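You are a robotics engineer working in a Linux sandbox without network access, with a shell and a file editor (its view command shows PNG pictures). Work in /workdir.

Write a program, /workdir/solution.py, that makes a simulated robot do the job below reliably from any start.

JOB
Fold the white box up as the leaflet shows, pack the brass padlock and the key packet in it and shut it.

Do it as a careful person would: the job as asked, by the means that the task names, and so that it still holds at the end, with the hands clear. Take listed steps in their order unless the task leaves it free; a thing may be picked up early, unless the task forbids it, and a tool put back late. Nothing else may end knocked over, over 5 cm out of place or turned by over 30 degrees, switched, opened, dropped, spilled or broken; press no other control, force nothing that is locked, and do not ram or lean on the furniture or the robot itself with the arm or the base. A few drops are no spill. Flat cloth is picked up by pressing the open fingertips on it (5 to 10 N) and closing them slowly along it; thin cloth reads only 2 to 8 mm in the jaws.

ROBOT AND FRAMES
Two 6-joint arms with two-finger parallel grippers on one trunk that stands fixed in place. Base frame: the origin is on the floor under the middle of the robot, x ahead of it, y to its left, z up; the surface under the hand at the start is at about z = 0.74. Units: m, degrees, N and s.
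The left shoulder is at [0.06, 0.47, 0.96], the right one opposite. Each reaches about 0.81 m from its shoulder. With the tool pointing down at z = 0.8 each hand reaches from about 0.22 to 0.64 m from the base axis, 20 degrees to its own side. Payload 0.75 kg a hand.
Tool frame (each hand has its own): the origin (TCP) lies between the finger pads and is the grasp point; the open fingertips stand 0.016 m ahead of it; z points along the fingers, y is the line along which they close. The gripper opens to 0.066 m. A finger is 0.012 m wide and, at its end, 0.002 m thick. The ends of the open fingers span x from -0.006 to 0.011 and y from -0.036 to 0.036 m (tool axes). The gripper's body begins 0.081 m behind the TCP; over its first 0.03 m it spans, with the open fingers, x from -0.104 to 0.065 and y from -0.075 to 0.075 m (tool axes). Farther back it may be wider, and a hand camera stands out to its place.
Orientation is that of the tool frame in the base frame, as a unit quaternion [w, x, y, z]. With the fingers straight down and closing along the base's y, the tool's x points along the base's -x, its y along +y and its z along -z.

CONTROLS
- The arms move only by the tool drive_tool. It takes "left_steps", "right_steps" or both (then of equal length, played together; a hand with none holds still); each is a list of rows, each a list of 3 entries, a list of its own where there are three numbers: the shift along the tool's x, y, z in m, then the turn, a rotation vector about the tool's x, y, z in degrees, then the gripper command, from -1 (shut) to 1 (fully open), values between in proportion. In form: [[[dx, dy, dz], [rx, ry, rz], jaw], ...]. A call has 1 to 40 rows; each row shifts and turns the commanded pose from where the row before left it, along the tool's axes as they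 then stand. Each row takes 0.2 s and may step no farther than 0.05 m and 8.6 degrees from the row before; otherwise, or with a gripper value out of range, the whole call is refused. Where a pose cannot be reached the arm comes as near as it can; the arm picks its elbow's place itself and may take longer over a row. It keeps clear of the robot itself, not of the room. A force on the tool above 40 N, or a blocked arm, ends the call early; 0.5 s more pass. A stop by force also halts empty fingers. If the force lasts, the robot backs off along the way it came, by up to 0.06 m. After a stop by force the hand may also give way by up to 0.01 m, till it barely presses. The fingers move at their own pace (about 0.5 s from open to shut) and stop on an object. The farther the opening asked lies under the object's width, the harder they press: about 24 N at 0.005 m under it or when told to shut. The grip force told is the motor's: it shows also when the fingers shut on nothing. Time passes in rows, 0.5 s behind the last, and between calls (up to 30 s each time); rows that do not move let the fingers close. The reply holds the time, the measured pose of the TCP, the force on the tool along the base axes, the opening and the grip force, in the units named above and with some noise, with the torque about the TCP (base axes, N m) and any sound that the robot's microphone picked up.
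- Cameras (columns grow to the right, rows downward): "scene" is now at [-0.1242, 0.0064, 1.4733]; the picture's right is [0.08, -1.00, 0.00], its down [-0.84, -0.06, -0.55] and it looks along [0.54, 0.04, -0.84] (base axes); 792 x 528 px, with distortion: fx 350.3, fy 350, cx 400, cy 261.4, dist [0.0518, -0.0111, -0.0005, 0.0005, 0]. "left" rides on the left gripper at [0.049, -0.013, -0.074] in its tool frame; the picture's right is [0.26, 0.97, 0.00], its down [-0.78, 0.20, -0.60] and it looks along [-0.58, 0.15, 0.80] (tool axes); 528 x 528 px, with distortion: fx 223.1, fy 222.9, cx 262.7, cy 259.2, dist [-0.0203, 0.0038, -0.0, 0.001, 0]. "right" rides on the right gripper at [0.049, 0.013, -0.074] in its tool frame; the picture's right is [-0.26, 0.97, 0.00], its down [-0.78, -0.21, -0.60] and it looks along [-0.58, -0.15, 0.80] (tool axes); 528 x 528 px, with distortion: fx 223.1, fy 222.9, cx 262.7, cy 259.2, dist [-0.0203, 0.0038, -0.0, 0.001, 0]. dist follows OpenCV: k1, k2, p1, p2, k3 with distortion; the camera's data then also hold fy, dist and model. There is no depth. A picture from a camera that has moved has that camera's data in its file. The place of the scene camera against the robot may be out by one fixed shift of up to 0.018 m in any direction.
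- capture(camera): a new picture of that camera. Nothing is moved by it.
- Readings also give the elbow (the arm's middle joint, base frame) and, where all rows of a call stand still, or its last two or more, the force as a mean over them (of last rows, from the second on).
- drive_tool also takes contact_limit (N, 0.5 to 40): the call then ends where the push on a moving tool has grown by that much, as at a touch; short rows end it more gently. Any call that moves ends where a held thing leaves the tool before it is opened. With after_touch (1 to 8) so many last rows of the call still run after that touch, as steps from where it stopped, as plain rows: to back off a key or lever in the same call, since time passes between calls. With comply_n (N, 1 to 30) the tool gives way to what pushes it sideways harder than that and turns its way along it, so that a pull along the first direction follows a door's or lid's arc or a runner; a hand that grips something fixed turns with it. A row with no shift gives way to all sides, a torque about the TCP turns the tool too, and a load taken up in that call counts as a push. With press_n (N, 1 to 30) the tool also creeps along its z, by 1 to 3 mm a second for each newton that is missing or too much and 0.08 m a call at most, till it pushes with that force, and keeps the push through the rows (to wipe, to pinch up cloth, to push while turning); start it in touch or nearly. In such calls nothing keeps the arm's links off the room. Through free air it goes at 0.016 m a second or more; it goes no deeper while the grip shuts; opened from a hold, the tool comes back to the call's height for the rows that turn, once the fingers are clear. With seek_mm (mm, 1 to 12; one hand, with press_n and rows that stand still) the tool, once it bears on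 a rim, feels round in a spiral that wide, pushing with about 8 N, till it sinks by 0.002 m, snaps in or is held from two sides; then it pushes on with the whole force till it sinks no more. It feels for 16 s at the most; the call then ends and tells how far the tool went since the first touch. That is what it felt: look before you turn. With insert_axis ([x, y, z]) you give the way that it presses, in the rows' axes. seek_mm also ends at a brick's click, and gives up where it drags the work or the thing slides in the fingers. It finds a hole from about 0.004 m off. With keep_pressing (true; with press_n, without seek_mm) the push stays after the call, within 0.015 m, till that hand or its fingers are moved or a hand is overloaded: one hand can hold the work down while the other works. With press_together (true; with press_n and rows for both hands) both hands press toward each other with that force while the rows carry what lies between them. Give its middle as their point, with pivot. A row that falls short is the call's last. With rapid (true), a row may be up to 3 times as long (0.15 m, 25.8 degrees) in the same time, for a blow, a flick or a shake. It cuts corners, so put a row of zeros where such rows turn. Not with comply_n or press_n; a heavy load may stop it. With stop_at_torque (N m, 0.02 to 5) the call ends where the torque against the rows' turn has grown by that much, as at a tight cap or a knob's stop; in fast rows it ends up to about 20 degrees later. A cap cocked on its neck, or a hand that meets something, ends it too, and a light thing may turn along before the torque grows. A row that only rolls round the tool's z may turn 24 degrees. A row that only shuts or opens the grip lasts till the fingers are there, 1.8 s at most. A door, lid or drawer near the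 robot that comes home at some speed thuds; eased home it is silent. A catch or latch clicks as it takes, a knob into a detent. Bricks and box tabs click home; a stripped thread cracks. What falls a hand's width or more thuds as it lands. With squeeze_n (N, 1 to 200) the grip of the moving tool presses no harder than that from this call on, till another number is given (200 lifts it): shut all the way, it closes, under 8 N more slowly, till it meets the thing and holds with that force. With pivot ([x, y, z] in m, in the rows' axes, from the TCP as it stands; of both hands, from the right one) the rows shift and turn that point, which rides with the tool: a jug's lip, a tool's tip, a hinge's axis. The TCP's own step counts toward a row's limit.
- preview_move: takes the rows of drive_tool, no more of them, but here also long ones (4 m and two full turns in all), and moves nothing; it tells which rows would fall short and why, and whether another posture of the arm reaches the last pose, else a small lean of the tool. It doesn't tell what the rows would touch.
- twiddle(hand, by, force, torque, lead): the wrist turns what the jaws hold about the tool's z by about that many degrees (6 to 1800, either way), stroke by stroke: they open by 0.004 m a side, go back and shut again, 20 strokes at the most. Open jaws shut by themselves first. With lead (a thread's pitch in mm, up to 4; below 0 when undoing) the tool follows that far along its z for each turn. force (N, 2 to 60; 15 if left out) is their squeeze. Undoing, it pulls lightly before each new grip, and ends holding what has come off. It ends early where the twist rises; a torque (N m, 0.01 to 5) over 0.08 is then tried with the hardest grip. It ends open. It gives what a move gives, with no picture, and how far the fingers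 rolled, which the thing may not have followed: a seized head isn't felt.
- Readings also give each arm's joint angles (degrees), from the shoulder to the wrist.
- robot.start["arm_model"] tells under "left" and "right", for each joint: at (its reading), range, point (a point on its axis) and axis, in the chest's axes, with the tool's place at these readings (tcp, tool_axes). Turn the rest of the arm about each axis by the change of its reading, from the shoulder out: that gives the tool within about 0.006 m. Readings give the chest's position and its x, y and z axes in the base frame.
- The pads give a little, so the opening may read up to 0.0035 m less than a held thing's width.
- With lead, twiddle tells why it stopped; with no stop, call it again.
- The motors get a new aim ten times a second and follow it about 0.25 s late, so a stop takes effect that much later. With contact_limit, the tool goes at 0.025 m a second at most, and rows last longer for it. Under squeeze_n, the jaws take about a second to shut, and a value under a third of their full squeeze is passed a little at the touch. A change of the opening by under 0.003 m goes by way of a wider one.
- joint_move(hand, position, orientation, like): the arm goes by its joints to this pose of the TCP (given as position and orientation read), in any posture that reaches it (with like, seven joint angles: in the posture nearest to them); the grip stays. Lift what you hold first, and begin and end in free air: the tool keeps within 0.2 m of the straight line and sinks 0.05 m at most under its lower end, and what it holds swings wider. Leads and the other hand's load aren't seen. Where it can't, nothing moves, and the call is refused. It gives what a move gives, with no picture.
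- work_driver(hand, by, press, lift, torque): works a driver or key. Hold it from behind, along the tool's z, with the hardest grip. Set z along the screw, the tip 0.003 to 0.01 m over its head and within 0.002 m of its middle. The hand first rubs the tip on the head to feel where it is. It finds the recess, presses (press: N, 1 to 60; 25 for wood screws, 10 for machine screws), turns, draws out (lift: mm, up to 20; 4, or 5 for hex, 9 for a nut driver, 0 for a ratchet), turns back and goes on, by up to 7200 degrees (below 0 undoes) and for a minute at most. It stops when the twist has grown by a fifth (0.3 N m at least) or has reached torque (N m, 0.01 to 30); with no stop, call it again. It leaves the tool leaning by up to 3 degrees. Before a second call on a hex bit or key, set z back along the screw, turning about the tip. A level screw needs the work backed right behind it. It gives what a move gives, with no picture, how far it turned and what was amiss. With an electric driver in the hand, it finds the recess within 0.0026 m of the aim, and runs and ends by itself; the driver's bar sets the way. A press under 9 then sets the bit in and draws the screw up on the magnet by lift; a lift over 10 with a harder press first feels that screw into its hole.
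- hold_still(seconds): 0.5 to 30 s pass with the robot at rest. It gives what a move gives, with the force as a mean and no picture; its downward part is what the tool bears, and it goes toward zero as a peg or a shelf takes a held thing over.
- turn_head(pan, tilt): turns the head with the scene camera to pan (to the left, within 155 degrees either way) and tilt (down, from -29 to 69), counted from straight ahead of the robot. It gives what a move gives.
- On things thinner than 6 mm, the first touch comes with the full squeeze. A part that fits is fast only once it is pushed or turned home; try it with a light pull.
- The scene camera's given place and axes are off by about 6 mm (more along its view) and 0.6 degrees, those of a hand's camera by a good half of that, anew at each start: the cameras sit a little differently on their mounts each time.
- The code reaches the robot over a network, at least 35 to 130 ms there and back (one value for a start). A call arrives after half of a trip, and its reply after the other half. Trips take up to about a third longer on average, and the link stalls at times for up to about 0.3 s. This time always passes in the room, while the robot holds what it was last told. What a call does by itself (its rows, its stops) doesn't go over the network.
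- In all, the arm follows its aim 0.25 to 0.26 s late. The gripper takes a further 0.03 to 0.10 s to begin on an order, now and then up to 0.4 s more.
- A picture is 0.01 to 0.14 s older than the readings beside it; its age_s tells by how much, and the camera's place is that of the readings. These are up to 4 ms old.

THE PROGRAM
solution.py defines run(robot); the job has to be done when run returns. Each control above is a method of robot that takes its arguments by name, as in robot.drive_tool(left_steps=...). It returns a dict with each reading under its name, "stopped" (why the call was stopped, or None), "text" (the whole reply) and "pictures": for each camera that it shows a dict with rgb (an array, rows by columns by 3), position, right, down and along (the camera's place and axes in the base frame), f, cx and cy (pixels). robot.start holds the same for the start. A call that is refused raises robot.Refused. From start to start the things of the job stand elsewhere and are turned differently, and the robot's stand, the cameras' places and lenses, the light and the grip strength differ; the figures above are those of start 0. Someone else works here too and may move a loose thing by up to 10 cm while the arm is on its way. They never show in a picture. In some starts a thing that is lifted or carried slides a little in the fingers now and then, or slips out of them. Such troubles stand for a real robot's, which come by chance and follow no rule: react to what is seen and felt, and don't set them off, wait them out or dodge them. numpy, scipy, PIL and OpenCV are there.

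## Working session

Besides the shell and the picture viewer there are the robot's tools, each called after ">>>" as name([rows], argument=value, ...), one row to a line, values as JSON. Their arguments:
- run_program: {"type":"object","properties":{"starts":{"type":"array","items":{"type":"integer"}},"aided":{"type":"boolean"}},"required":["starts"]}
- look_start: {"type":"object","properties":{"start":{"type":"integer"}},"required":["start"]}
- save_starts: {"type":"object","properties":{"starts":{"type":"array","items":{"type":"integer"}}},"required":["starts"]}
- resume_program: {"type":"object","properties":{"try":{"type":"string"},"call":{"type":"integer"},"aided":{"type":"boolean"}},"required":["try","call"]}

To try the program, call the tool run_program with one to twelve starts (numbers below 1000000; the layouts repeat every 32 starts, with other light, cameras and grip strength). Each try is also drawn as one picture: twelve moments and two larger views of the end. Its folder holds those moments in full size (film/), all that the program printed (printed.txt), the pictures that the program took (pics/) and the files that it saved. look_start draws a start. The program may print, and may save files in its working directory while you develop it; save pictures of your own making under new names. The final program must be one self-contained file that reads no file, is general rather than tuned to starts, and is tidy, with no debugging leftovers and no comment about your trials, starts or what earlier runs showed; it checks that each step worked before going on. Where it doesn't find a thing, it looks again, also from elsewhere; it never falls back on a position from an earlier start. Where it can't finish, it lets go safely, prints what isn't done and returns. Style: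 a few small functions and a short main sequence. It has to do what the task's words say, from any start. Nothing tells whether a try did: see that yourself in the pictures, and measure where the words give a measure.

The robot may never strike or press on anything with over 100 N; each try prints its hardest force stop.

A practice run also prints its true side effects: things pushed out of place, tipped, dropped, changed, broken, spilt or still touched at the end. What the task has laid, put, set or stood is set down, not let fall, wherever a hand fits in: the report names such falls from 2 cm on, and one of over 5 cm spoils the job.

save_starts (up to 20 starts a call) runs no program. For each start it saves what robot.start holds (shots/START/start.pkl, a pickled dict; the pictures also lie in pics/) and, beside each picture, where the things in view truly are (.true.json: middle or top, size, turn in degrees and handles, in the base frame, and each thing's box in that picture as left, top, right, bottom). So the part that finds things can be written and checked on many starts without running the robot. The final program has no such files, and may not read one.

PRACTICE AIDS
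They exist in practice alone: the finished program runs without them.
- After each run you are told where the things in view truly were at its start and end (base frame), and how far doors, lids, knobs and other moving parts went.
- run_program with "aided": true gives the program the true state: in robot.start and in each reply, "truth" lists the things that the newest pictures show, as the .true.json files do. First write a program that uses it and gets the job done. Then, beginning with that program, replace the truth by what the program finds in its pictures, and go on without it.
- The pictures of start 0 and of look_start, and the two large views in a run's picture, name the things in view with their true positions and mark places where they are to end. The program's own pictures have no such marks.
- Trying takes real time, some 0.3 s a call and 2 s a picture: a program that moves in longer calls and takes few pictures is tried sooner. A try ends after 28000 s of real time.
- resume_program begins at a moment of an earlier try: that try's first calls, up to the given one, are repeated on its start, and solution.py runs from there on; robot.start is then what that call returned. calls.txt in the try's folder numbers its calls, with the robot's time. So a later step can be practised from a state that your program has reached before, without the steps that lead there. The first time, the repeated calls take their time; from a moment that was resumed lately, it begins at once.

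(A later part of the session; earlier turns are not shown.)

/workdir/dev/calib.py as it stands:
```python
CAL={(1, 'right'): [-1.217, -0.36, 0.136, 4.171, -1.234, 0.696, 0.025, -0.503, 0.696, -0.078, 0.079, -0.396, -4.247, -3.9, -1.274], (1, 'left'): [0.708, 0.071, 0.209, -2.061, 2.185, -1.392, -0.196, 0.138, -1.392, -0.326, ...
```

```bash
cd /workdir; ls; ls dev tmp; cat mk.sh; wc -l dev/*.py
```

```text
dev
mk.sh
pics
runs
shots
solution.py
start0
tmp
dev:
box.py
calib.py
cam.py
core.py
core5.py
dbg.py
dbg5.py
e1.py
e10.py
e11.py
e12.py
e13.py
e2.py
e3.py
e4.py
e5.py
e6.py
e7.py
e8.py
e9.py
f1.py
f2.py
f3.py
f4.py
f5.py
f6.py
f7.py
f8.py
f9.py
g1.py
h1.py
h2.py
kin.py
lib0.py
lib1.py
lib2.py
mock.py
mont.py
ops.py
ops5.py
ops_old.py
tips.py
vis0.py

tmp:
a.png
b.png
cal.pkl
cal.py
cal2.py
cal3.py
data.pkl
e.py
feas.py
fing.py
fit.py
geo.py
kp.py
kp2.py
kp3.py
lay.py
log.pkl
ov0.png
ov1.png
stiff.py
t.py
top.py
top2.py
top3.py
#!/bin/sh
cd /workdir; cat dev/core.py dev/calib.py dev/dbg.py dev/box.py dev/ops.py "$@" > solution.py
    66 dev/box.py
     1 dev/calib.py
     8 dev/cam.py
   285 dev/core.py
   270 dev/core5.py
    80 dev/dbg.py
    59 dev/dbg5.py
    24 dev/e1.py
    13 dev/e10.py
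    29 dev/e11.py
    25 dev/e12.py
    30 dev/e13.py
    23 dev/e2.py
    25 dev/e3.py
    18 dev/e4.py
    23 dev/e5.py
    25 dev/e6.py
    28 dev/e7.py
    27 dev/e8.py
    33 dev/e9.py
    16 dev/f1.py
    24 dev/f2.py
    27 dev/f3.py
    25 dev/f4.py
    29 dev/f5.py
    27 dev/f6.py
    31 dev/f7.py
    33 dev/f8.py
    54 dev/f9.py
    20 dev/g1.py
    23 dev/h1.py
    36 dev/h2.py
    27 dev/kin.py
    51 dev/lib0.py
    53 dev/lib1.py
   107 dev/lib2.py
    51 dev/mock.py
    17 dev/mont.py
   224 dev/ops.py
   363 dev/ops5.py
   100 dev/ops_old.py
    12 dev/tips.py
    48 dev/vis0.py
  2490 total
```

```bash
cd /workdir; cat dev/core.py dev/calib.py dev/box.py
```

```text
import copy
import itertools

import cv2
import numpy as np
from scipy.ndimage import gaussian_filter, map_coordinates
from scipy.optimize import least_squares
from scipy.spatial.distance import cdist
from scipy.spatial.transform import Rotation

X, Y, Z = np.eye(3)
MM = 0.001
TABLE = 0.74
OPEN = 0.066


class Trouble(Exception):
    pass


# ---------------------------------------------------------------- geometry

def unit(v):
    return np.asarray(v, float) / np.linalg.norm(v)


def spin(vector):
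    """Rotation matrix of a rotation vector in degrees."""
    return cv2.Rodrigues(np.radians(np.asarray(vector, float)))[0]


def rot(axis, degrees):
    return spin(np.asarray(axis, float) * degrees)


def turn_between(A, B):
    return Rotation.from_matrix(A.T @ B).as_rotvec(degrees=True)


def frame(z, y):
    """Tool axes with the fingers along z, closing along y."""
    z = unit(z)
    y = unit(y - z * np.dot(y, z))
    return np.column_stack([np.cross(y, z), y, z])


def sind(a):
    return np.sin(np.radians(a))


def cosd(a):
    return np.cos(np.radians(a))


def heading(a):
    return np.array([cosd(a), sind(a)])


def atand(y, x):
    return np.degrees(np.arctan2(y, x))


# ---------------------------------------------------------------- the arms

SHOULDER = {'left': np.array([0.06, 0.47, 0.96]), 'right': np.array([0.06, -0.47, 0.96])}
JOINT_SIGN = {'left': np.array([-1, 1, 1, -1, 1, -1]), 'right': np.ones(6)}
UPPER, BEND, FORE, HAND = 0.3059, 11.15, 0.3, 0.2
LOWEST, HIGHEST = np.array([-170, -100, 5, -140, 12, -170]), np.array([170, 70, 170, 140, 124, 170])
GAIN = np.array([1.3, 5.2, 4.2, 1.0, 1.4, 0.6])     # N m per degree of lag
FLIP = np.array([[0., 0, 1], [0, 1, 0], [-1, 0, 0]])


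def links(name, q):
    """Joint axes, a point on each, and the tool's pose."""
    A = rot(Z, q[0])
    elbow = SHOULDER[name] + A @ rot(Y, q[1] + BEND) @ Z * UPPER
    F = A @ rot(Y, q[1] + q[2] - 90)
    G = F @ rot(X, q[3])
    R = G @ rot(Y, q[4]) @ rot(X, q[5]) @ FLIP
    wrist = elbow + F[:, 0] * FORE
    axes = np.array([Z, A[:, 1], A[:, 1], F[:, 0], G[:, 1], R[:, 2]])
    return axes, np.array([SHOULDER[name], SHOULDER[name], elbow, wrist, wrist, wrist]), wrist + R[:, 2] * HAND, R


def fk(name, q):
    return links(name, q)[2:]


def ik(name, p, R):
    w = p - R[:, 2] * HAND - SHOULDER[name]
    d = np.linalg.norm(w)
    if not 0.1 < d < UPPER + FORE - 0.001:
        return None
    azimuth, rise = atand(w[1], w[0]), atand(w[2], np.hypot(w[0], w[1]))
    a = np.degrees(np.arccos((UPPER ** 2 + d * d - FORE ** 2) / (2 * UPPER * d)))
    b = np.degrees(np.arccos((FORE ** 2 + d * d - UPPER ** 2) / (2 * FORE * d)))
    M = (rot(Z, azimuth) @ rot(Y, b - rise)).T @ R @ FLIP.T
    return np.array([azimuth, 90 - rise - a - BEND, a + b + BEND, atand(M[1, 0], -M[2, 0]),
                     np.degrees(np.arccos(np.clip(M[0, 0], -1, 1))), atand(M[0, 1], M[0, 2])])


def fingertip(R, gap, finger):
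    """The lowest corner of a fingertip (finger -1 or 1; 0 is midway), in tool axes."""
    return np.array([3.85 * MM - 5 * MM * np.clip(R[2, 0] / 0.08, -1, 1), finger * gap / 2, 16.3 * MM])


class Pose:
    """Where a fingertip is, how the tool stands, the jaw's gap, how much farther it is told to shut, and the push."""

    def __init__(self, tip, R, gap=0.0, finger=0, bite=0.0, push=(0, 0, 0)):
        self.tip, self.R, self.gap, self.finger = np.array(tip, float), R, gap, finger
        self.bite, self.push = bite, np.array(push, float)

    def but(self, **changes):
        return Pose(**{**vars(self), **changes})

    def shifted(self, by, **changes):
        return self.but(tip=self.tip + by, **changes)

    def tcp(self):
        return self.tip - self.R @ fingertip(self.R, self.gap, self.finger)

    def about(self, finger):
        """The same pose, told by another finger."""
        return self.but(tip=self.tcp() + self.R @ fingertip(self.R, self.gap, finger), finger=finger)

    def toward(self, other, t):
        mix = {k: getattr(self, k) * (1 - t) + getattr(other, k) * t for k in ('tip', 'gap', 'bite', 'push')}
        return self.but(R=self.R @ spin(turn_between(self.R, other.R) * t), **mix)


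# Balls (x, y, z, radius in tool axes) that cover the hand behind its fingers.
BALLS = np.array([[0, 55, -98, 22], [0, -55, -98, 22], [0, 0, -105, 36], [-78, 0, -98, 28], [44, 0, -88, 25],
                  [0, 0, -150, 40], [0, 0, -200, 40], [0, 0, -45, 26]]) * MM


def balls(*poses):
    return np.vstack([np.c_[pose.tcp() + BALLS[:, :3] @ pose.R.T, BALLS[:, 3]] for pose in poses])


def strain(arm, poses, rims=None, others=None):
    """How near these poses come to the arm's limits, the table, the robot's plate, given points and the other hand's poses.

    Under 1 is within bounds."""
    joints = [ik(arm.name, pose.tcp(), pose.R) for pose in poses]
    if any(q is None for q in joints):
        return 9
    q, hand = np.array(joints), balls(*poses)
    centres, radii = hand[:, :3], hand[:, 3]
    reach = max(np.linalg.norm(pose.tcp() - pose.R[:, 2] * HAND - SHOULDER[arm.name]) for pose in poses)
    parts = [(reach - 0.47) / 0.11, 1 - np.minimum(q - LOWEST, HIGHEST - q).min() / 25, np.ptp(q, axis=0).max() / 200,
             1 - ((centres[:, 2] - radii).min() - TABLE - 0.005) / 0.03,
             1 - (np.maximum(centres[:, 0] - 0.175, centres[:, 2] - 0.845) - radii).min() / 0.04]
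    if rims is not None:
        body = hand[np.arange(len(hand)) % len(BALLS) < len(BALLS) - 1]
        parts.append(1 - (cdist(body[:, :3], rims) - body[:, 3:]).min() / 0.04)
    if others:
        other = balls(*others)
        parts.append(1 - ((cdist(centres, other[:, :3]) - radii[:, None] - other[:, 3]).min() - 0.01) / 0.05)
    strain.parts = np.round(parts, 2)
    return max(parts)


class Arm:
    def __init__(self, robot, name):
        self.robot, self.name, self.outward = robot, name, Y * np.sign(SHOULDER[name][1])
        self.errors = np.zeros(15)      # joint offsets, tool turn, tool shift and base shift that the readings lack
        self.read(robot.start)
        self.pose = Pose(Z, np.eye(3), min(self.opening, OPEN))
        self.take_measured()

    def true(self, q, errors=None):
        e = self.errors if errors is None else errors
        p, R = fk(self.name, q + e[:6])
        R = R @ spin(e[6:9])
        return p + (R @ e[9:12] + e[12:]) * MM, R

    def joints(self, pose):
        e = self.errors
        q = ik(self.name, pose.tcp() - (pose.R @ e[9:12] + e[12:]) * MM, pose.R @ spin(e[6:9]).T)
        if q is None:
            raise Trouble(f'a pose is out of the {self.name} arm\'s reach')
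        return q - e[:6]

    def read(self, reply):
        name = self.name
        self.read_pose = np.array(reply[name + '_position']), Rotation.from_quat(np.roll(reply[name + '_orientation'], -1)).as_matrix()
        q = np.delete(reply[name + '_joint angles'], 2) * JOINT_SIGN[name]
        finer = ik(name, *self.read_pose)
        self.read_q = finer if finer is not None and np.abs(finer - q).max() < 1 else q
        self.opening, self.grip = reply[name + '_opening'], reply[name + '_finger_force']
        self.force = np.array(reply[name + '_contact_force'])

    def measured(self):
        p, R = self.true(self.read_q)
        return self.pose.but(tip=p + R @ fingertip(R, self.opening, self.pose.finger), R=R, gap=self.opening)

    def take_measured(self):
        """Go on from where the arm has stopped."""
        self.aim, self.q, self.sense, self.load, self.adrift = self.read_pose, self.read_q, np.zeros(6), np.zeros(3), True
        self.pose = self.measured().but(push=(0, 0, 0), gap=self.pose.gap)

    def row(self, q, pose):
        """A row that brings the joints to q, allowing for their sag, their friction and the push."""
        self.sense = np.clip(self.sense + 8 * (q - self.q), -1, 1)
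        axes, points, p, R = links(self.name, q)
        tip = p + R @ fingertip(R, pose.gap, pose.finger)
        lever = np.linalg.norm(((points[3] + tip) / 2 - points[0])[:2]) - 0.345
        sag = np.array([0, -0.87 - 2.9 * lever, -0.3, 0, 0, 0])
        play = np.array([0.1, 0.67 + lever, 0.35, 0.2, 0.35, 0.3])
        aim = fk(self.name, q + sag + play * self.sense + np.cross(axes, tip - points) @ (pose.push + self.load) / GAIN)
        row = [(self.aim[1].T @ (aim[0] - self.aim[0])).tolist(), turn_between(self.aim[1], aim[1]).tolist(),
               float(np.clip((pose.gap - pose.bite) / (OPEN / 2) - 1, -1, 1))]
        self.aim, self.q, self.pose = aim, q, pose
        return row

    def line(self, poses, step=0.02, turn=5):
        """Rows that take the fingertip straight from pose to pose."""
        rows = []
        for goal in poses:
            start = self.pose.about(goal.finger)
            n = max(np.linalg.norm(goal.tip - start.tip) / step, np.linalg.norm(turn_between(start.R, goal.R)) / turn,
                    np.linalg.norm(goal.push - start.push) / 6, abs(goal.gap - start.gap) * abs(goal.finger) / 0.012, 1)
            n = int(np.ceil(n - 0.01))
            for pose in (start.toward(goal, (i + 1) / n) for i in range(n)):
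                rows.append(self.row(self.joints(pose), pose))
        return rows

    def swing(self, goal):
        """Rows that go by the joints, through free air."""
        q0, q1 = self.q, self.joints(goal)
        for n in itertools.count(1):
            way = [q0 + (q1 - q0) * i / n for i in range(n + 1)]
            tools = [fk(self.name, q) for q in way]
            if all(np.linalg.norm(a[0] - b[0]) < 0.09 and np.linalg.norm(turn_between(a[1], b[1])) < 16
                   for a, b in zip(tools, tools[1:])):
                return [self.row(q, goal) for q in way[1:]]

    def home(self, goal):
        """A joint move, which also fixes where the commanded pose is."""
        q = self.joints(goal)
        p, R = fk(self.name, q)
        reply = self.robot.joint_move(hand=self.name, position=p.tolist(), orientation=np.roll(Rotation.from_matrix(R).as_quat(), 1).tolist(),
                                      like=np.insert(q * JOINT_SIGN[self.name], 2, 0).tolist())
        self.read(reply)
        self.take_measured()
        self.aim, self.adrift = (p, R), False

    def stiffen(self, share=0.7, most=14):
        """Push harder by a share of the force that keeps the fingertip from its place."""
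        axes, points, p, R = links(self.name, self.q)
        levers = np.cross(axes, self.pose.tip - points)
        self.load = self.load + share * np.linalg.solve(levers.T @ (levers / np.degrees(GAIN)[:, None]), self.pose.tip - self.measured().tip)
        self.load *= most / max(most, np.linalg.norm(self.load))

    def back_off(self):
        """Rows that take the hand up and away by eye, from wherever it has stopped."""
        p, R = self.aim
        steps = [Z * 0.02] * int(np.clip((TABLE + 0.12 - p[2]) / 0.02, 0, 6)) + [self.outward * 0.025] * (3 if p @ self.outward < 0.15 else 0)
        return [[(R.T @ step).tolist(), [0, 0, 0], self.opening_command()] for step in [Z * 0, Z * 0] + steps]

    def opening_command(self):
        return float(np.clip(max(self.pose.gap, self.opening + 0.02 * (self.grip > 2)) / (OPEN / 2) - 1, -1, 1))

    def go(self, *poses, step=0.02, turn=5, **options):
        return drive({self: self.line(poses, step, turn)}, **options)


def drive(plans, **options):
    """Play the rows of one or both arms."""
    n = max(map(len, plans.values()))
    plans = {arm: rows + [[[0, 0, 0], [0, 0, 0], rows[-1][2]]] * (n - len(rows)) for arm, rows in plans.items()}
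    robot = next(iter(plans)).robot
    for i in range(0, n, 40):
        steps = {arm.name + '_steps': rows[i:i + 40] for arm, rows in plans.items()}
        rapid = any(np.linalg.norm(r[0]) > 0.049 or np.linalg.norm(r[1]) > 8.5 for rows in steps.values() for r in rows)
        reply = robot.drive_tool(**steps, **options, **({'rapid': True} if rapid else {}))
        for arm in plans:
            arm.read(reply)
        if reply['stopped'] or 'out of reach' in reply['text']:
            first = next(iter(plans))
            for arm in (first, first.other):
                arm.read(reply)
                arm.take_measured()
            raise Trouble('the arms were stopped: ' + str(reply['stopped'] or 'out of reach'))
CAL={(1, 'right'): [-1.217, -0.36, 0.136, 4.171, -1.234, 0.696, 0.025, -0.503, 0.696, -0.078, 0.079, -0.396, -4.247, -3.9, -1.274], (1, 'left'): [0.708, 0.071, 0.209, -2.061, 2.185, -1.392, -0.196, 0.138, -1.392, -0.326, -0.122, 0.427, 7.474, 0.942, 1.815], (23, 'right'): [-0.786, -0.497, 0.307, 3.245, -2.949, 1.822, 0.086, -0.11, 1.822, -0.143, 0.14, 0.179, -8.451, -4.278, -0.625], (23, 'left'): [-0.69, -0.328, 0.475, 1.194, -2.766, -1.416, -0.134, -0.212, -1.416, -0.509, 0.158, 0.052, -5.945, 1.186, 1.095], (27, 'right'): [0.865, 0.045, -0.027, -2.334, -1.004, 0.362, 0.053, -0.096, 0.362, -0.071, 0.158, 0.283, -2.46, -0.013, -0.909], (27, 'left'): [0.584, -0.128, -0.213, -2.409, 2.965, 0.852, -0.372, -0.291, 0.853, -0.66, 0.117, 0.495, 9.49, 1.977, -0.25]}


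# ---------------------------------------------------------------- the box

CARD = 3 * MM


def mirrored(half):
    return half + [(-x, y) for x, y in reversed(half)]


# Each panel of the flat blank, in mm: the panel it hangs on, the way out across its crease, how far out that is, and its outline.
PANELS = {
    'floor': (None, (0, 0), 0, mirrored([(86.5, -71.6), (86.5, 71.6)])),
    'front': ('floor', (0, -1), 71.6, mirrored([(87, -124.7), (87, -71.6)])),
    'top': ('front', (0, -1), 124.7, mirrored([(85, -131.5), (85, -124.7)])),
    'inner': ('top', (0, -1), 131.5, mirrored([(30, -182.6), (31, -185.7), (64, -185.7), (65, -182.6), (82.5, -182.6), (84.6, -131.5)])),
    'back': ('floor', (0, 1), 71.6, mirrored([(86.5, 71.6), (86.5, 124.4)])),
    'lid': ('back', (0, 1), 124.4, mirrored([(82, 124.4), (82, 257.5)])),
    'flap': ('lid', (0, 1), 257.5, mirrored([(77.5, 257.5), (65.5, 301.6)])),
}
for s in (1, -1):
    PANELS['side', s] = 'floor', (s, 0), 86.5, [(86.5 * s, -68.3), (139.5 * s, -68.3), (139.5 * s, 68.3), (86.5 * s, 68.3)]
    PANELS['wing', s] = 'lid', (s, 0), 82, [(x * s, y) for x, y in (
        (82, 131), (90, 132.5), (99, 138), (108, 148), (117, 161.5), (126.6, 180), (126.6, 232.7), (82, 250.4))]
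    for e in (1, -1):
        PANELS['ear', s, e] = ('side', s), (0, e), 68.3, [(x * s, y * e) for x, y in (
            (89.5, 68.3), (137.6, 68.3), (137.6, 107.5), (128, 127.8), (89.5, 127.8))]


class Box:
    """Where the blank lies and how far each crease is bent. Its x runs across it and its y toward the lid."""

    def __init__(self, centre, yaw, bends=None):
        self.centre, self.yaw, self.bends = np.array([centre[0], centre[1], TABLE]), yaw, dict(bends or {})
        self.R = rot(Z, yaw)
        self.x, self.y = self.R[:, 0], self.R[:, 1]

    def __call__(self, x, y, z=0):
        """The place so many mm from the middle of the floor's underside."""
        return self.centre + self.R @ [x, y, z] * MM

    def placed(self):
        """For each panel, the turn and shift that take the middle of its card from the flat blank to the base frame."""
        frames = {None: (self.R, self(0, 0, 1.5))}
        for name, (parent, out, far, _) in PANELS.items():
            R, t = frames[parent]
            bend, crease = rot((out[1], -out[0], 0), self.bends.get(name, 0)), np.array([*out, 0]) * far * MM
            frames[name] = R @ bend, t + R @ (crease - bend @ crease)
        return frames

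    def on(self, panel, x, y, off=0, bends=()):
        """A place of the flat blank, so far off the card's outer face, where these bends would take it."""
        R, t = Box(self.centre, self.yaw, {**self.bends, **dict(bends)}).placed()[panel]
        return t + R @ [x, y, -1.5 - off] * MM

    def rims(self, but=()):
        """Points along the edges of the panels."""
        frames, points = self.placed(), []
        for name, (_, _, _, outline) in PANELS.items():
            flat = np.c_[outline, np.zeros(len(outline))] * MM
            along = np.vstack([flat + (np.roll(flat, 1, 0) - flat) * t for t in np.arange(5) / 5])
            points += [] if name in but else [along @ frames[name][0].T + frames[name][1]]
        return np.vstack(points)
```

```bash
cd /workdir; cat dev/ops.py
```

```text
# ---------------------------------------------------------------- moves

def easiest(arm, options, way=lambda option: option, rims=None, others=None, upright=0.3):
    """The option whose way (a list of poses) strains the arm least and, where that is little, leans and turns least."""
    def cost(option):
        poses = way(option)
        return (max(strain(arm, poses[::max(1, len(poses) // 4)] + poses[-1:], rims, others), 0.5)
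                + upright * np.arccos(min(1, -poses[0].R[2, 2])) + np.linalg.norm(turn_between(arm.pose.R, poses[0].R)) / 3000)
    best = min(options, key=cost)
    PLAN.append('%s%.2f' % (arm.name[0], strain(arm, way(best), rims, others)) + ('' if strain.parts.max() < 0.9 else str(strain.parts)))
    return best


def travel(*moves, clear=0.1):
    """Take each (arm, pose) there through free air. A hand that has to turn does so on its own side."""
    plans = {}
    for arm, goal in moves:
        arm.load = np.zeros(3)
        here, there = (pose.shifted(Z * max(0, TABLE + clear - pose.tip[2]), push=(0, 0, 0)) for pose in (arm.pose, goal))
        turns = np.linalg.norm(turn_between(here.R, there.R)) > 30
        away, back = (pose.shifted(arm.outward * turns * np.clip(0.14 - pose.tip @ arm.outward, 0, 0.1)) for pose in (here, there))
        plans[arm] = arm.line([here, away], step=0.035) + arm.swing(back) + arm.line([there], step=0.035) + arm.line([goal], step=0.025)
    drive(plans)


def regain(arms):
    """After a stop: take both hands out of the work and fix where they are told to be."""
    for attempt in range(3):
        try:
            drive({arm: arm.back_off() for arm in arms}, squeeze_n=200)
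            break
        except Trouble:
            pass
    for arm in arms:
        arm.home(arm.measured().but(push=(0, 0, 0)))


def leaning(lean, toward, jaws):
    """Tool axes with the fingers down, the hand leaning toward a bearing, and the jaws closing along another."""
    return rot(rot(Z, toward) @ Y, lean) @ frame(-Z, rot(Z, jaws) @ X)


def hold_down(arm, places, rims, way):
    """Pin the card with the shut fingertips on one of these places, while the other hand comes to the start of its way."""
    to = SHOULDER[arm.name] - places[0]
    pose = easiest(arm, (Pose(place, leaning(lean, toward, toward + jaws)) for place in places for lean in (25, 35, 45)
                         for toward in atand(to[1], to[0]) + np.array([-40, -20, 0, 20, 40]) for jaws in (0, 90, 180, 270)),
                   lambda pose: [pose], rims, way[::3] + way[-1:], 0.1)
    travel((arm, pose.shifted(Z * 0.012)), (arm.other, way[0]))
    arm.go(pose, pose.but(push=-24 * Z), step=0.006)


def braced(arm, poses, step=0.01):
    """One hand goes through these poses while the other, which pins the card, leans against its push."""
    plans = {arm: [], arm.other: []}
    for pose in poses:
        plans[arm] += arm.line([pose], step)
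        pin = arm.other.pose.but(push=[*pose.push[:2] * -0.5, -24])
        plans[arm.other] += arm.other.line([pin] * (len(plans[arm]) - len(plans[arm.other])))
    drive(plans)


class Across:
    """Poses with the jaws across a crease. Places are in mm and pushes in N, as (outward, upward) from the crease."""

    def __init__(self, place, out, flip, lean):
        self.place, self.out, self.flip, self.plane = place, out, flip, np.column_stack([out, Z])
        self.axis, self.R = np.cross(out, Z), rot(out, lean) @ frame(-Z, -out * flip)

    def __call__(self, tip, roll=-6, push=(0, 0), gap=66, bite=0):
        """The pose of the outer fingertip."""
        return Pose(self.place + self.plane @ tip * MM, rot(self.axis, roll) @ self.R, gap * MM, -self.flip, bite * MM, self.plane @ push)

    def moved(self, by):
        other = copy.copy(self)
        other.place = self.place + by
        return other

    def tip(self, arm):
        return (arm.measured().tip - self.place) @ self.plane / MM

    def nudge(self, length, force):
        """Down on the table beside a flap, and against its edge."""
        return [self((length + 10, 14)), self((length + 10, -1.5)), self((length + 9, -1.5), push=(0, -4)),
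                self((length, -1.5), push=(-4, -4)), self((length, -1.5), push=(-force, -4))]

    def sweep(self, lengths, width, angles, force=7):
        """The finger's pad lifts a flap by its edge, slips under it and takes it over with its tip.

        Of a double crease the outer one gives way while the pad overhangs, and the inner one after that."""
        poses = []
        for a in angles:
            roll = np.interp(a, (32, 46, 76, 86), (-6, 12, 12, -10)) if len(lengths) > 1 else -6
            slipped, link = np.interp(a, (35, 80), (0, 11)), np.interp(a, (0, 32, 82, 180), (0, 16, 16, 114))
            edge = sum(lengths[:-1]) * heading(link) + lengths[-1] * heading(a) + 1.5 * heading(a - 90)
            bending = width * np.interp(a / len(lengths), (0, 13, 150), (0, 0.95, 1.2)) / (sum(lengths) - slipped)
            push = bending * heading(a + 90) - np.interp(a, (45, 80), (force, 1)) * heading(a)
            poses.append(self(edge - slipped * heading(max(a, 90 + roll)), roll, push))
        return poses


def acrosses(places, out, leans=range(-40, 41, 10)):
    return [Across(place, out, flip, lean) for place in places for flip in (1, -1) for lean in leans]


def crease(arm, box, places, out, lengths, width, top, pins, extra=0, seconds=4):
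    """While the other hand pins the blank, fold a flap far over, so that it springs back to upright.

    A slow first stroke, aimed at the pin, leaves the flap's edge a little off the table, so that the next gets a sure hold."""
    def way(at):
        return at.nudge(length, 0)[:2] + at.sweep(lengths, width, np.linspace(20, top, 5))

    def beside(at, pin):
        return at.moved(at.axis * 0.85 * ((pin - at.place) @ at.axis))
    length, first = sum(lengths), 12 + 13 * len(lengths)
    at = easiest(arm, acrosses(places, out), lambda at: way(beside(at, pins[0]))[:3] + way(at), box.rims(),
                 [Pose(pins[0], leaning(40, 90 * arm.other.outward[1], 0))])
    hold_down(arm.other, pins, box.rims(), way(beside(at, pins[0]))[:3] + way(at) + [way(at)[-1].shifted(-out * 0.03)])
    for force in (13, 15, 17):
        aimed = beside(at, arm.other.pose.tip)
        braced(arm, aimed.nudge(length, force))
        off = np.clip(aimed.tip(arm)[0] + 1 - length, -8, 5)
        at, aimed = at.moved(out * off * MM), aimed.moved(out * off * MM)
        for part in np.array_split(np.arange(2, first + 0.1, len(lengths)), 3 if VERBOSE[0] else 1):
            braced(arm, aimed.sweep(lengths, width, part, force))
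            BRIEF.append('(%.0f %s)' % (np.linalg.norm(aimed.tip(arm)) - length, moved()))
        braced(arm, aimed.sweep(lengths, width, [first], 2) + aimed.nudge(length, 0)[:1] + at.nudge(length, 7) + at.sweep(lengths, width, np.linspace(6, first + 6, 6)))
        BRIEF.append('off %.0f 2nd(%.0f %s) %s' % (off, np.linalg.norm(at.tip(arm)) - length, moved(), where()))
        if np.linalg.norm(at.tip(arm)) > length - 9:
            break
        braced(arm, at.sweep(lengths, width, [first], 0))
    else:
        print(' '.join(BRIEF)); BRIEF.clear()
        raise Trouble('a flap would not lift')
    poses = at.sweep(lengths, width, np.arange(top, first + 9, -8)[::-1])
    for part in np.array_split(poses, 5 if VERBOSE[0] and len(lengths) > 1 else 1):
        braced(arm, part)
        BRIEF.append('%s %s' % (moved(), at.tip(arm).round()))
    for push in np.arange(5, extra + 1, 3):
        if np.linalg.norm(arm.force) < 32 and atand(*at.tip(arm)[::-1]) < top + 2:
            arm.go(poses[-1].but(push=poses[-1].push - Z * push))
    arm.robot.hold_still(seconds=seconds)
    BRIEF.append('held %s tip %s F%s %s' % (moved(), at.tip(arm).round(), arm.force.round(), arm.pose.push.round()))
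    back = [pose.but(push=(0, 0, 0)) for pose in poses[-2:-10:-2]]
    braced(arm, back + [back[-1].shifted(out * 0.015 + Z * 0.02)], 0.02)
    print(' '.join(BRIEF)); BRIEF.clear()


def raise_side(arm, box, side):
    toward = np.sign(box.y @ arm.outward)
    crease(arm, box, [box(86.5 * side, y * toward, 1.5) for y in (35, 50)], box.x * side, [53], 137, 148,
           [box(-20 * side, -y * toward, 3) for y in (15, 25)], 23, 10)


def wall_grip(box, side, along, flip, lean):
    """A pose with the open jaws round a standing side."""
    out = box.x * side
    return Pose(box(87 * side, along, 28), rot(out, lean) @ frame(-Z, out * flip), 0.046)


def gripped(pose):
    return pose.but(gap=CARD, bite=0.01)


def slide(arm, box, side, goal):
    """Take a standing side and slide the blank to the goal."""
    here, there = easiest(arm, ([wall_grip(b, side, along, flip, lean) for b in (box, goal)]
                                for along in (-30, 0, 30) for flip in (1, -1) for lean in range(-40, 41, 10)))
    travel((arm, here))
    arm.go(*[gripped(here)] * 3, gripped(there), step=0.012, turn=3, squeeze_n=200)
    arm.go(there, there, there.shifted(Z * 0.06))


def fold_ear(arm, box, side, end, gap):
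    """While the other hand holds the side, one finger takes its ear round, and the jaws pinch it to this gap."""
    def way(flip, lean):
        R = rot(box.x, -lean * end) @ frame(-Z, -box.x * side * flip)
        return [Pose(box((86.5 - u) * side, (68.3 + v) * end, 36), R, g * MM, flip) for u, v, g in (
            (-36, 30, 0), (-8, 36, 0), (14, 36, 24), (32, 22, 52), (38, 0, 52), (36, -18, 52), (25 + gap / 2, -32, 52), (gap - 1.5, -32, gap))]
    grips = [wall_grip(box, side, -12 * end, flip, lean * end * side) for flip in (1, -1) for lean in (25, 30, 35, 40)]
    poses = easiest(arm, (way(flip, lean) for flip in (1, -1) for lean in (20, 25, 30, 35)), others=grips[2:3])
    grip = easiest(arm.other, grips, lambda grip: [grip], others=poses)
    travel((arm.other, grip), (arm, poses[0]))
    arm.other.go(*[gripped(grip)] * 3, squeeze_n=200)
    arm.go(*poses[1:-1], step=0.012)
    show('swept', arm)
    arm.go(poses[-1])
    arm.robot.hold_still(seconds=3)
    show('pinched', arm)
    arm.go(*poses[-2:-6:-1], step=0.015)
    arm.other.go(grip, grip)


def crease_inner(arm, box):
    crease(arm, box, [box(0, -124.7, 1.5)], -box.y, [6.8, 51.1], 170, 155, [box(0, y, 3) for y in (35, 50)])


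def roll_in(arm, box):
    """One finger stands the front wall up, and the other rolls the inner wall over the ears until its tabs click."""
    def way(at):
        poses = [at((72, 30), -40), at((68, -0.5), -40), at((66, -0.5), -40, (0, -3)), at((55, -0.5), -40, (-8, -2))]
        poses += [at(55 * heading(a - 1), -40, 3 * heading(a + 90) - 8 * heading(a)) for a in (10, 22, 36)]
        poses += [at((60, 14), -40), at((60, 2), -40), at((45, 3), -40)]
        return poses + [at(45 * heading(a - 2), roll, 3.5 * heading(a + 90)) for a, roll in ((25, -40), (45, -37), (65, -31), (80, -27), (89, -25))] + [
            at((1.5, z), roll, push, gap, bite) for z, roll, push, gap, bite in (
                (44, -21, (-4, -1), 52, 0), (42, -12, (-3, -3), 46, 0), (39, -3, (-3, -4), 42, 0), (32, 0, (-4, -4), 38, 0),
                (23, 0, (-5, -4), 34, 1), (14, 0, (-5, -2), 28, 1), (12, 0, (-5, 0), 10, 10))]
    poses = easiest(arm, map(way, acrosses([box(0, -71.6, 1.5)], -box.y, (-10, 0, 10))), others=[arm.other.pose])
    travel((arm, poses[0]))
    for i, j in ((1, 4), (4, 7), (7, 10), (10, 15), *((k, k + 1) for k in range(15, 22))):
        braced(arm, poses[i:j], 0.008)
        show('r%d' % j, arm)
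    last = poses[-1]
    arm.go(last, last)
    show('end', arm)
    free = last.about(0).but(gap=0.03, bite=0, push=(0, 0, 0))
    braced(arm, [free, free, free.shifted(Z * 0.06)], 0.02)


def grasps(place, yaw):
    """Poses with the open jaws round a thing, closing along a bearing."""
    for flip, lean in itertools.product((0, 180), range(-40, 41, 10)):
        jaw = rot(Z, yaw + flip) @ X
        yield Pose([place[0], place[1], TABLE + 0.004], rot(jaw, lean) @ frame(-Z, jaw), OPEN), flip, lean
```

```bash
cd /workdir; cat dev/dbg.py dev/h1.py
```

```text
import pickle
np.set_printoptions(suppress=True, linewidth=200)
SHORT = {'white box ' + k: v for k, v in {'right side': 'R', 'left side': 'L', 'right front ear': 'rf', 'left front ear': 'lf', 'right back ear': 'rb', 'left back ear': 'lb', 'front wall': 'F', 'wall top': 'T', 'inner wall': 'I', 'back wall': 'B', 'lid': 'lid', 'right lid wing': 'rw', 'left lid wing': 'lw', 'lid flap': 'flap'}.items()}
TR, LOG = {}, []
class Spy:
    def __init__(s, robot): s.robot = robot; s.start = robot.start; s.Refused = robot.Refused; s.note(robot.start)
    def note(s, r):
        for t in r.get('truth', []): TR[SHORT.get(t['name'], t['name'])] = t
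        TR['t'] = r.get('t', TR.get('t'))
    def __getattr__(s, k):
        def call(**kw):
            r = getattr(s.robot, k)(**kw); s.note(r); s.last = r
            ex = [l for l in r['text'].split('\n') if l and not l.startswith(('t:', 'left_', 'right_', 'chest', 'head pan', 'left joints', 'right joints', 'stops so far'))]
            if ex and k != 'capture': print('  !', r['t'], ' | '.join(ex)[:170])
            return r
        return call
def angles(keys=None): return ' '.join('%s=%.0f' % (k, TR[k]['now']) for k in (keys or SHORT.values()) if k in TR and (keys or abs(TR[k]['now']) > 1))
def where(): b = TR['white box']; return 't%.0f box %.0f %.0f %.0f %s t%s' % (TR['t'], b['centre'][0] * 1000, b['centre'][1] * 1000, b['centre'][2] * 1000, b['yaw'], b['tilt'])
def state(a):
    m = a.measured(); return '%s e%s r%s F%s g%.1f/%.0f' % (a.name[0], ((m.tip - a.pose.tip) * 1000).round().astype(int), (a.pose.R @ turn_between(a.pose.R, m.R)).round().astype(int), a.force.round().astype(int), a.opening * 1000, a.grip)
def true_box():
    b = TR['white box']; Rb = rot(Z, b['yaw']); c = np.array([b['centre'][0], b['centre'][1], TABLE])
    return c, Rb
def which(robot):
    return {-10.2: 1, 25.3: 23, 18.9: 27}[min((-10.2, 25.3, 18.9), key=lambda v: abs(v - robot.start['head pan, tilt'][0]))]
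def parked(a): s = 1 if a.name == 'left' else -1; return Pose([0.33, 0.4 * s, 0.95], frame(-Z, rot(Z, -15 * s) @ Y), OPEN)
def begin(robot, home=True):
    robot = Spy(robot); L, R = Arm(robot, 'left'), Arm(robot, 'right')
    L.other, R.other = R, L
    for a in (L, R):
        a.errors = np.array(CAL[which(robot), a.name]); a.take_measured()
        if home: a.home(parked(a))
    robot.capture(camera='scene')
    return robot, L, R

VERBOSE, SEEN = [True], {}
def show(t, arm, key=None):
    if key is None and VERBOSE[0]: key = [k for k in SHORT.values() if k in TR and abs(TR[k]['now'] - SEEN.get(k, 0)) > 1.5]; SEEN.update({k: TR[k]['now'] for k in key}); key = key or ['F']
    if not VERBOSE[0]: return
    w = where(); print(' ', t, w if w.split()[2:] != SEEN.get('w') else '', angles(key), state(arm)); SEEN['w'] = w.split()[2:]
KEYS = dict(R=('side', 1), L=('side', -1), rf=('ear', 1, -1), lf=('ear', -1, -1), rb=('ear', 1, 1), lb=('ear', -1, 1), F='front', T='top', I='inner', B='back', lid='lid', flap='flap', rw=('wing', 1), lw=('wing', -1))
def see(robot):
    return Box(TR['white box']['centre'], TR['white box']['yaw'], {v: TR[k]['now'] for k, v in KEYS.items() if k in TR})
PLAN, DATA = [], []
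def viewing(a, box):
    s = a.outward[1]
    return Pose([box.centre[0] - 0.03, box.centre[1] + 0.17 * s, 0.89], leaning(5, 90 * s, 0 if s < 0 else 180), OPEN)
def look(robot, L, R, tag='', shots=True):
    box = see(robot)
    travel(*((a, viewing(a, box)) for a in (L, R)))
    if shots:
        pics = {c: robot.capture(camera=c)['pictures'][c] for c in ('left', 'right', 'scene')}
        DATA.append(dict(tag=tag, pics=pics, q={a.name: a.read_q for a in (L, R)}, read={a.name: a.read_pose for a in (L, R)}, opening={a.name: a.opening for a in (L, R)}, truth=dict(TR)))
    print(tag, where(), angles(), ' '.join(PLAN)); PLAN.clear()
    return see(robot)
def run(robot):
    try: main(robot)
    except Trouble as e: print('TROUBLE', e, where(), angles(), ' '.join(PLAN))
    finally:
        if DATA: pickle.dump(DATA, open('data.pkl', 'wb'))
def resume(robot):
    robot, L, R = begin(robot, False)
    for a in (L, R): a.home(a.pose.shifted(Z * 0.01))
    return robot, L, R
def attempt(L, R, f, *a, **k):
    try: f(*a, **k); return True
    except Trouble as e:
        print('TROUBLE', f.__name__, e, where(), angles()); regain((L, R)); return False
def move(robot, L, name, off, goal, high=0.03, up=0):
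    t = TR[name]
    a, b = easiest(L, ([a, b] for a, f, l in grasps(t['centre'], t['yaw'] + off) for b, f2, l2 in grasps(goal, 0) if l == l2))
    travel((L, a))
    b = b.shifted(Z * up)
    L.go(*[a.but(gap=0.04, bite=0.04)] * 3, squeeze_n=200)
    L.go(a.but(gap=0.04, bite=0.04).shifted(Z * high), b.but(gap=0.04, bite=0.04).shifted(Z * high), b.but(gap=0.04, bite=0.04))
    L.go(b.but(gap=0.054), b.but(gap=0.054), b.but(gap=0.054).shifted(Z * 0.07))
BRIEF = []
def moved():
    key = [k for k in SHORT.values() if k in TR and abs(TR[k]['now'] - SEEN.get(k, 0)) > 1.5]; SEEN.update({k: TR[k]['now'] for k in key})
    return angles(key) if key else '-'
def main(robot):
    robot, L, R = begin(robot)
    S = which(robot)
    for n, off, g in (('brass padlock', 0, (0.46, 0.27)), ('key packet', 90, (0.33, 0.27))):
        move(robot, L, n, off, g)
    box = look(robot, L, R, 'flat')
    attempt(L, R, raise_side, R, box, 1)
    box = look(robot, L, R, 'R')
    if TR['R']['now'] < 50 and TR['t']: return
    slide(R, box, 1, Box([0.385, -0.025], 180))
    box = look(robot, L, R, 'slid', False)
    attempt(L, R, raise_side, R, box, -1)
    box = look(robot, L, R, 'L')
    if TR['L']['now'] < 50 and TR['t']: return
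    VERBOSE[0] = False
    for side in (1, -1):
        for arm, end in ((R, 1), (L, -1)):
            attempt(L, R, fold_ear, arm, see(robot), side, end, {1: 17, 23: 19, 27: 15}[S])
        box = look(robot, L, R, 'ears')
    VERBOSE[0] = True
    attempt(L, R, crease_inner, L, box)
    attempt(L, R, roll_in, L, see(robot))
    box = look(robot, L, R, 'front')
```

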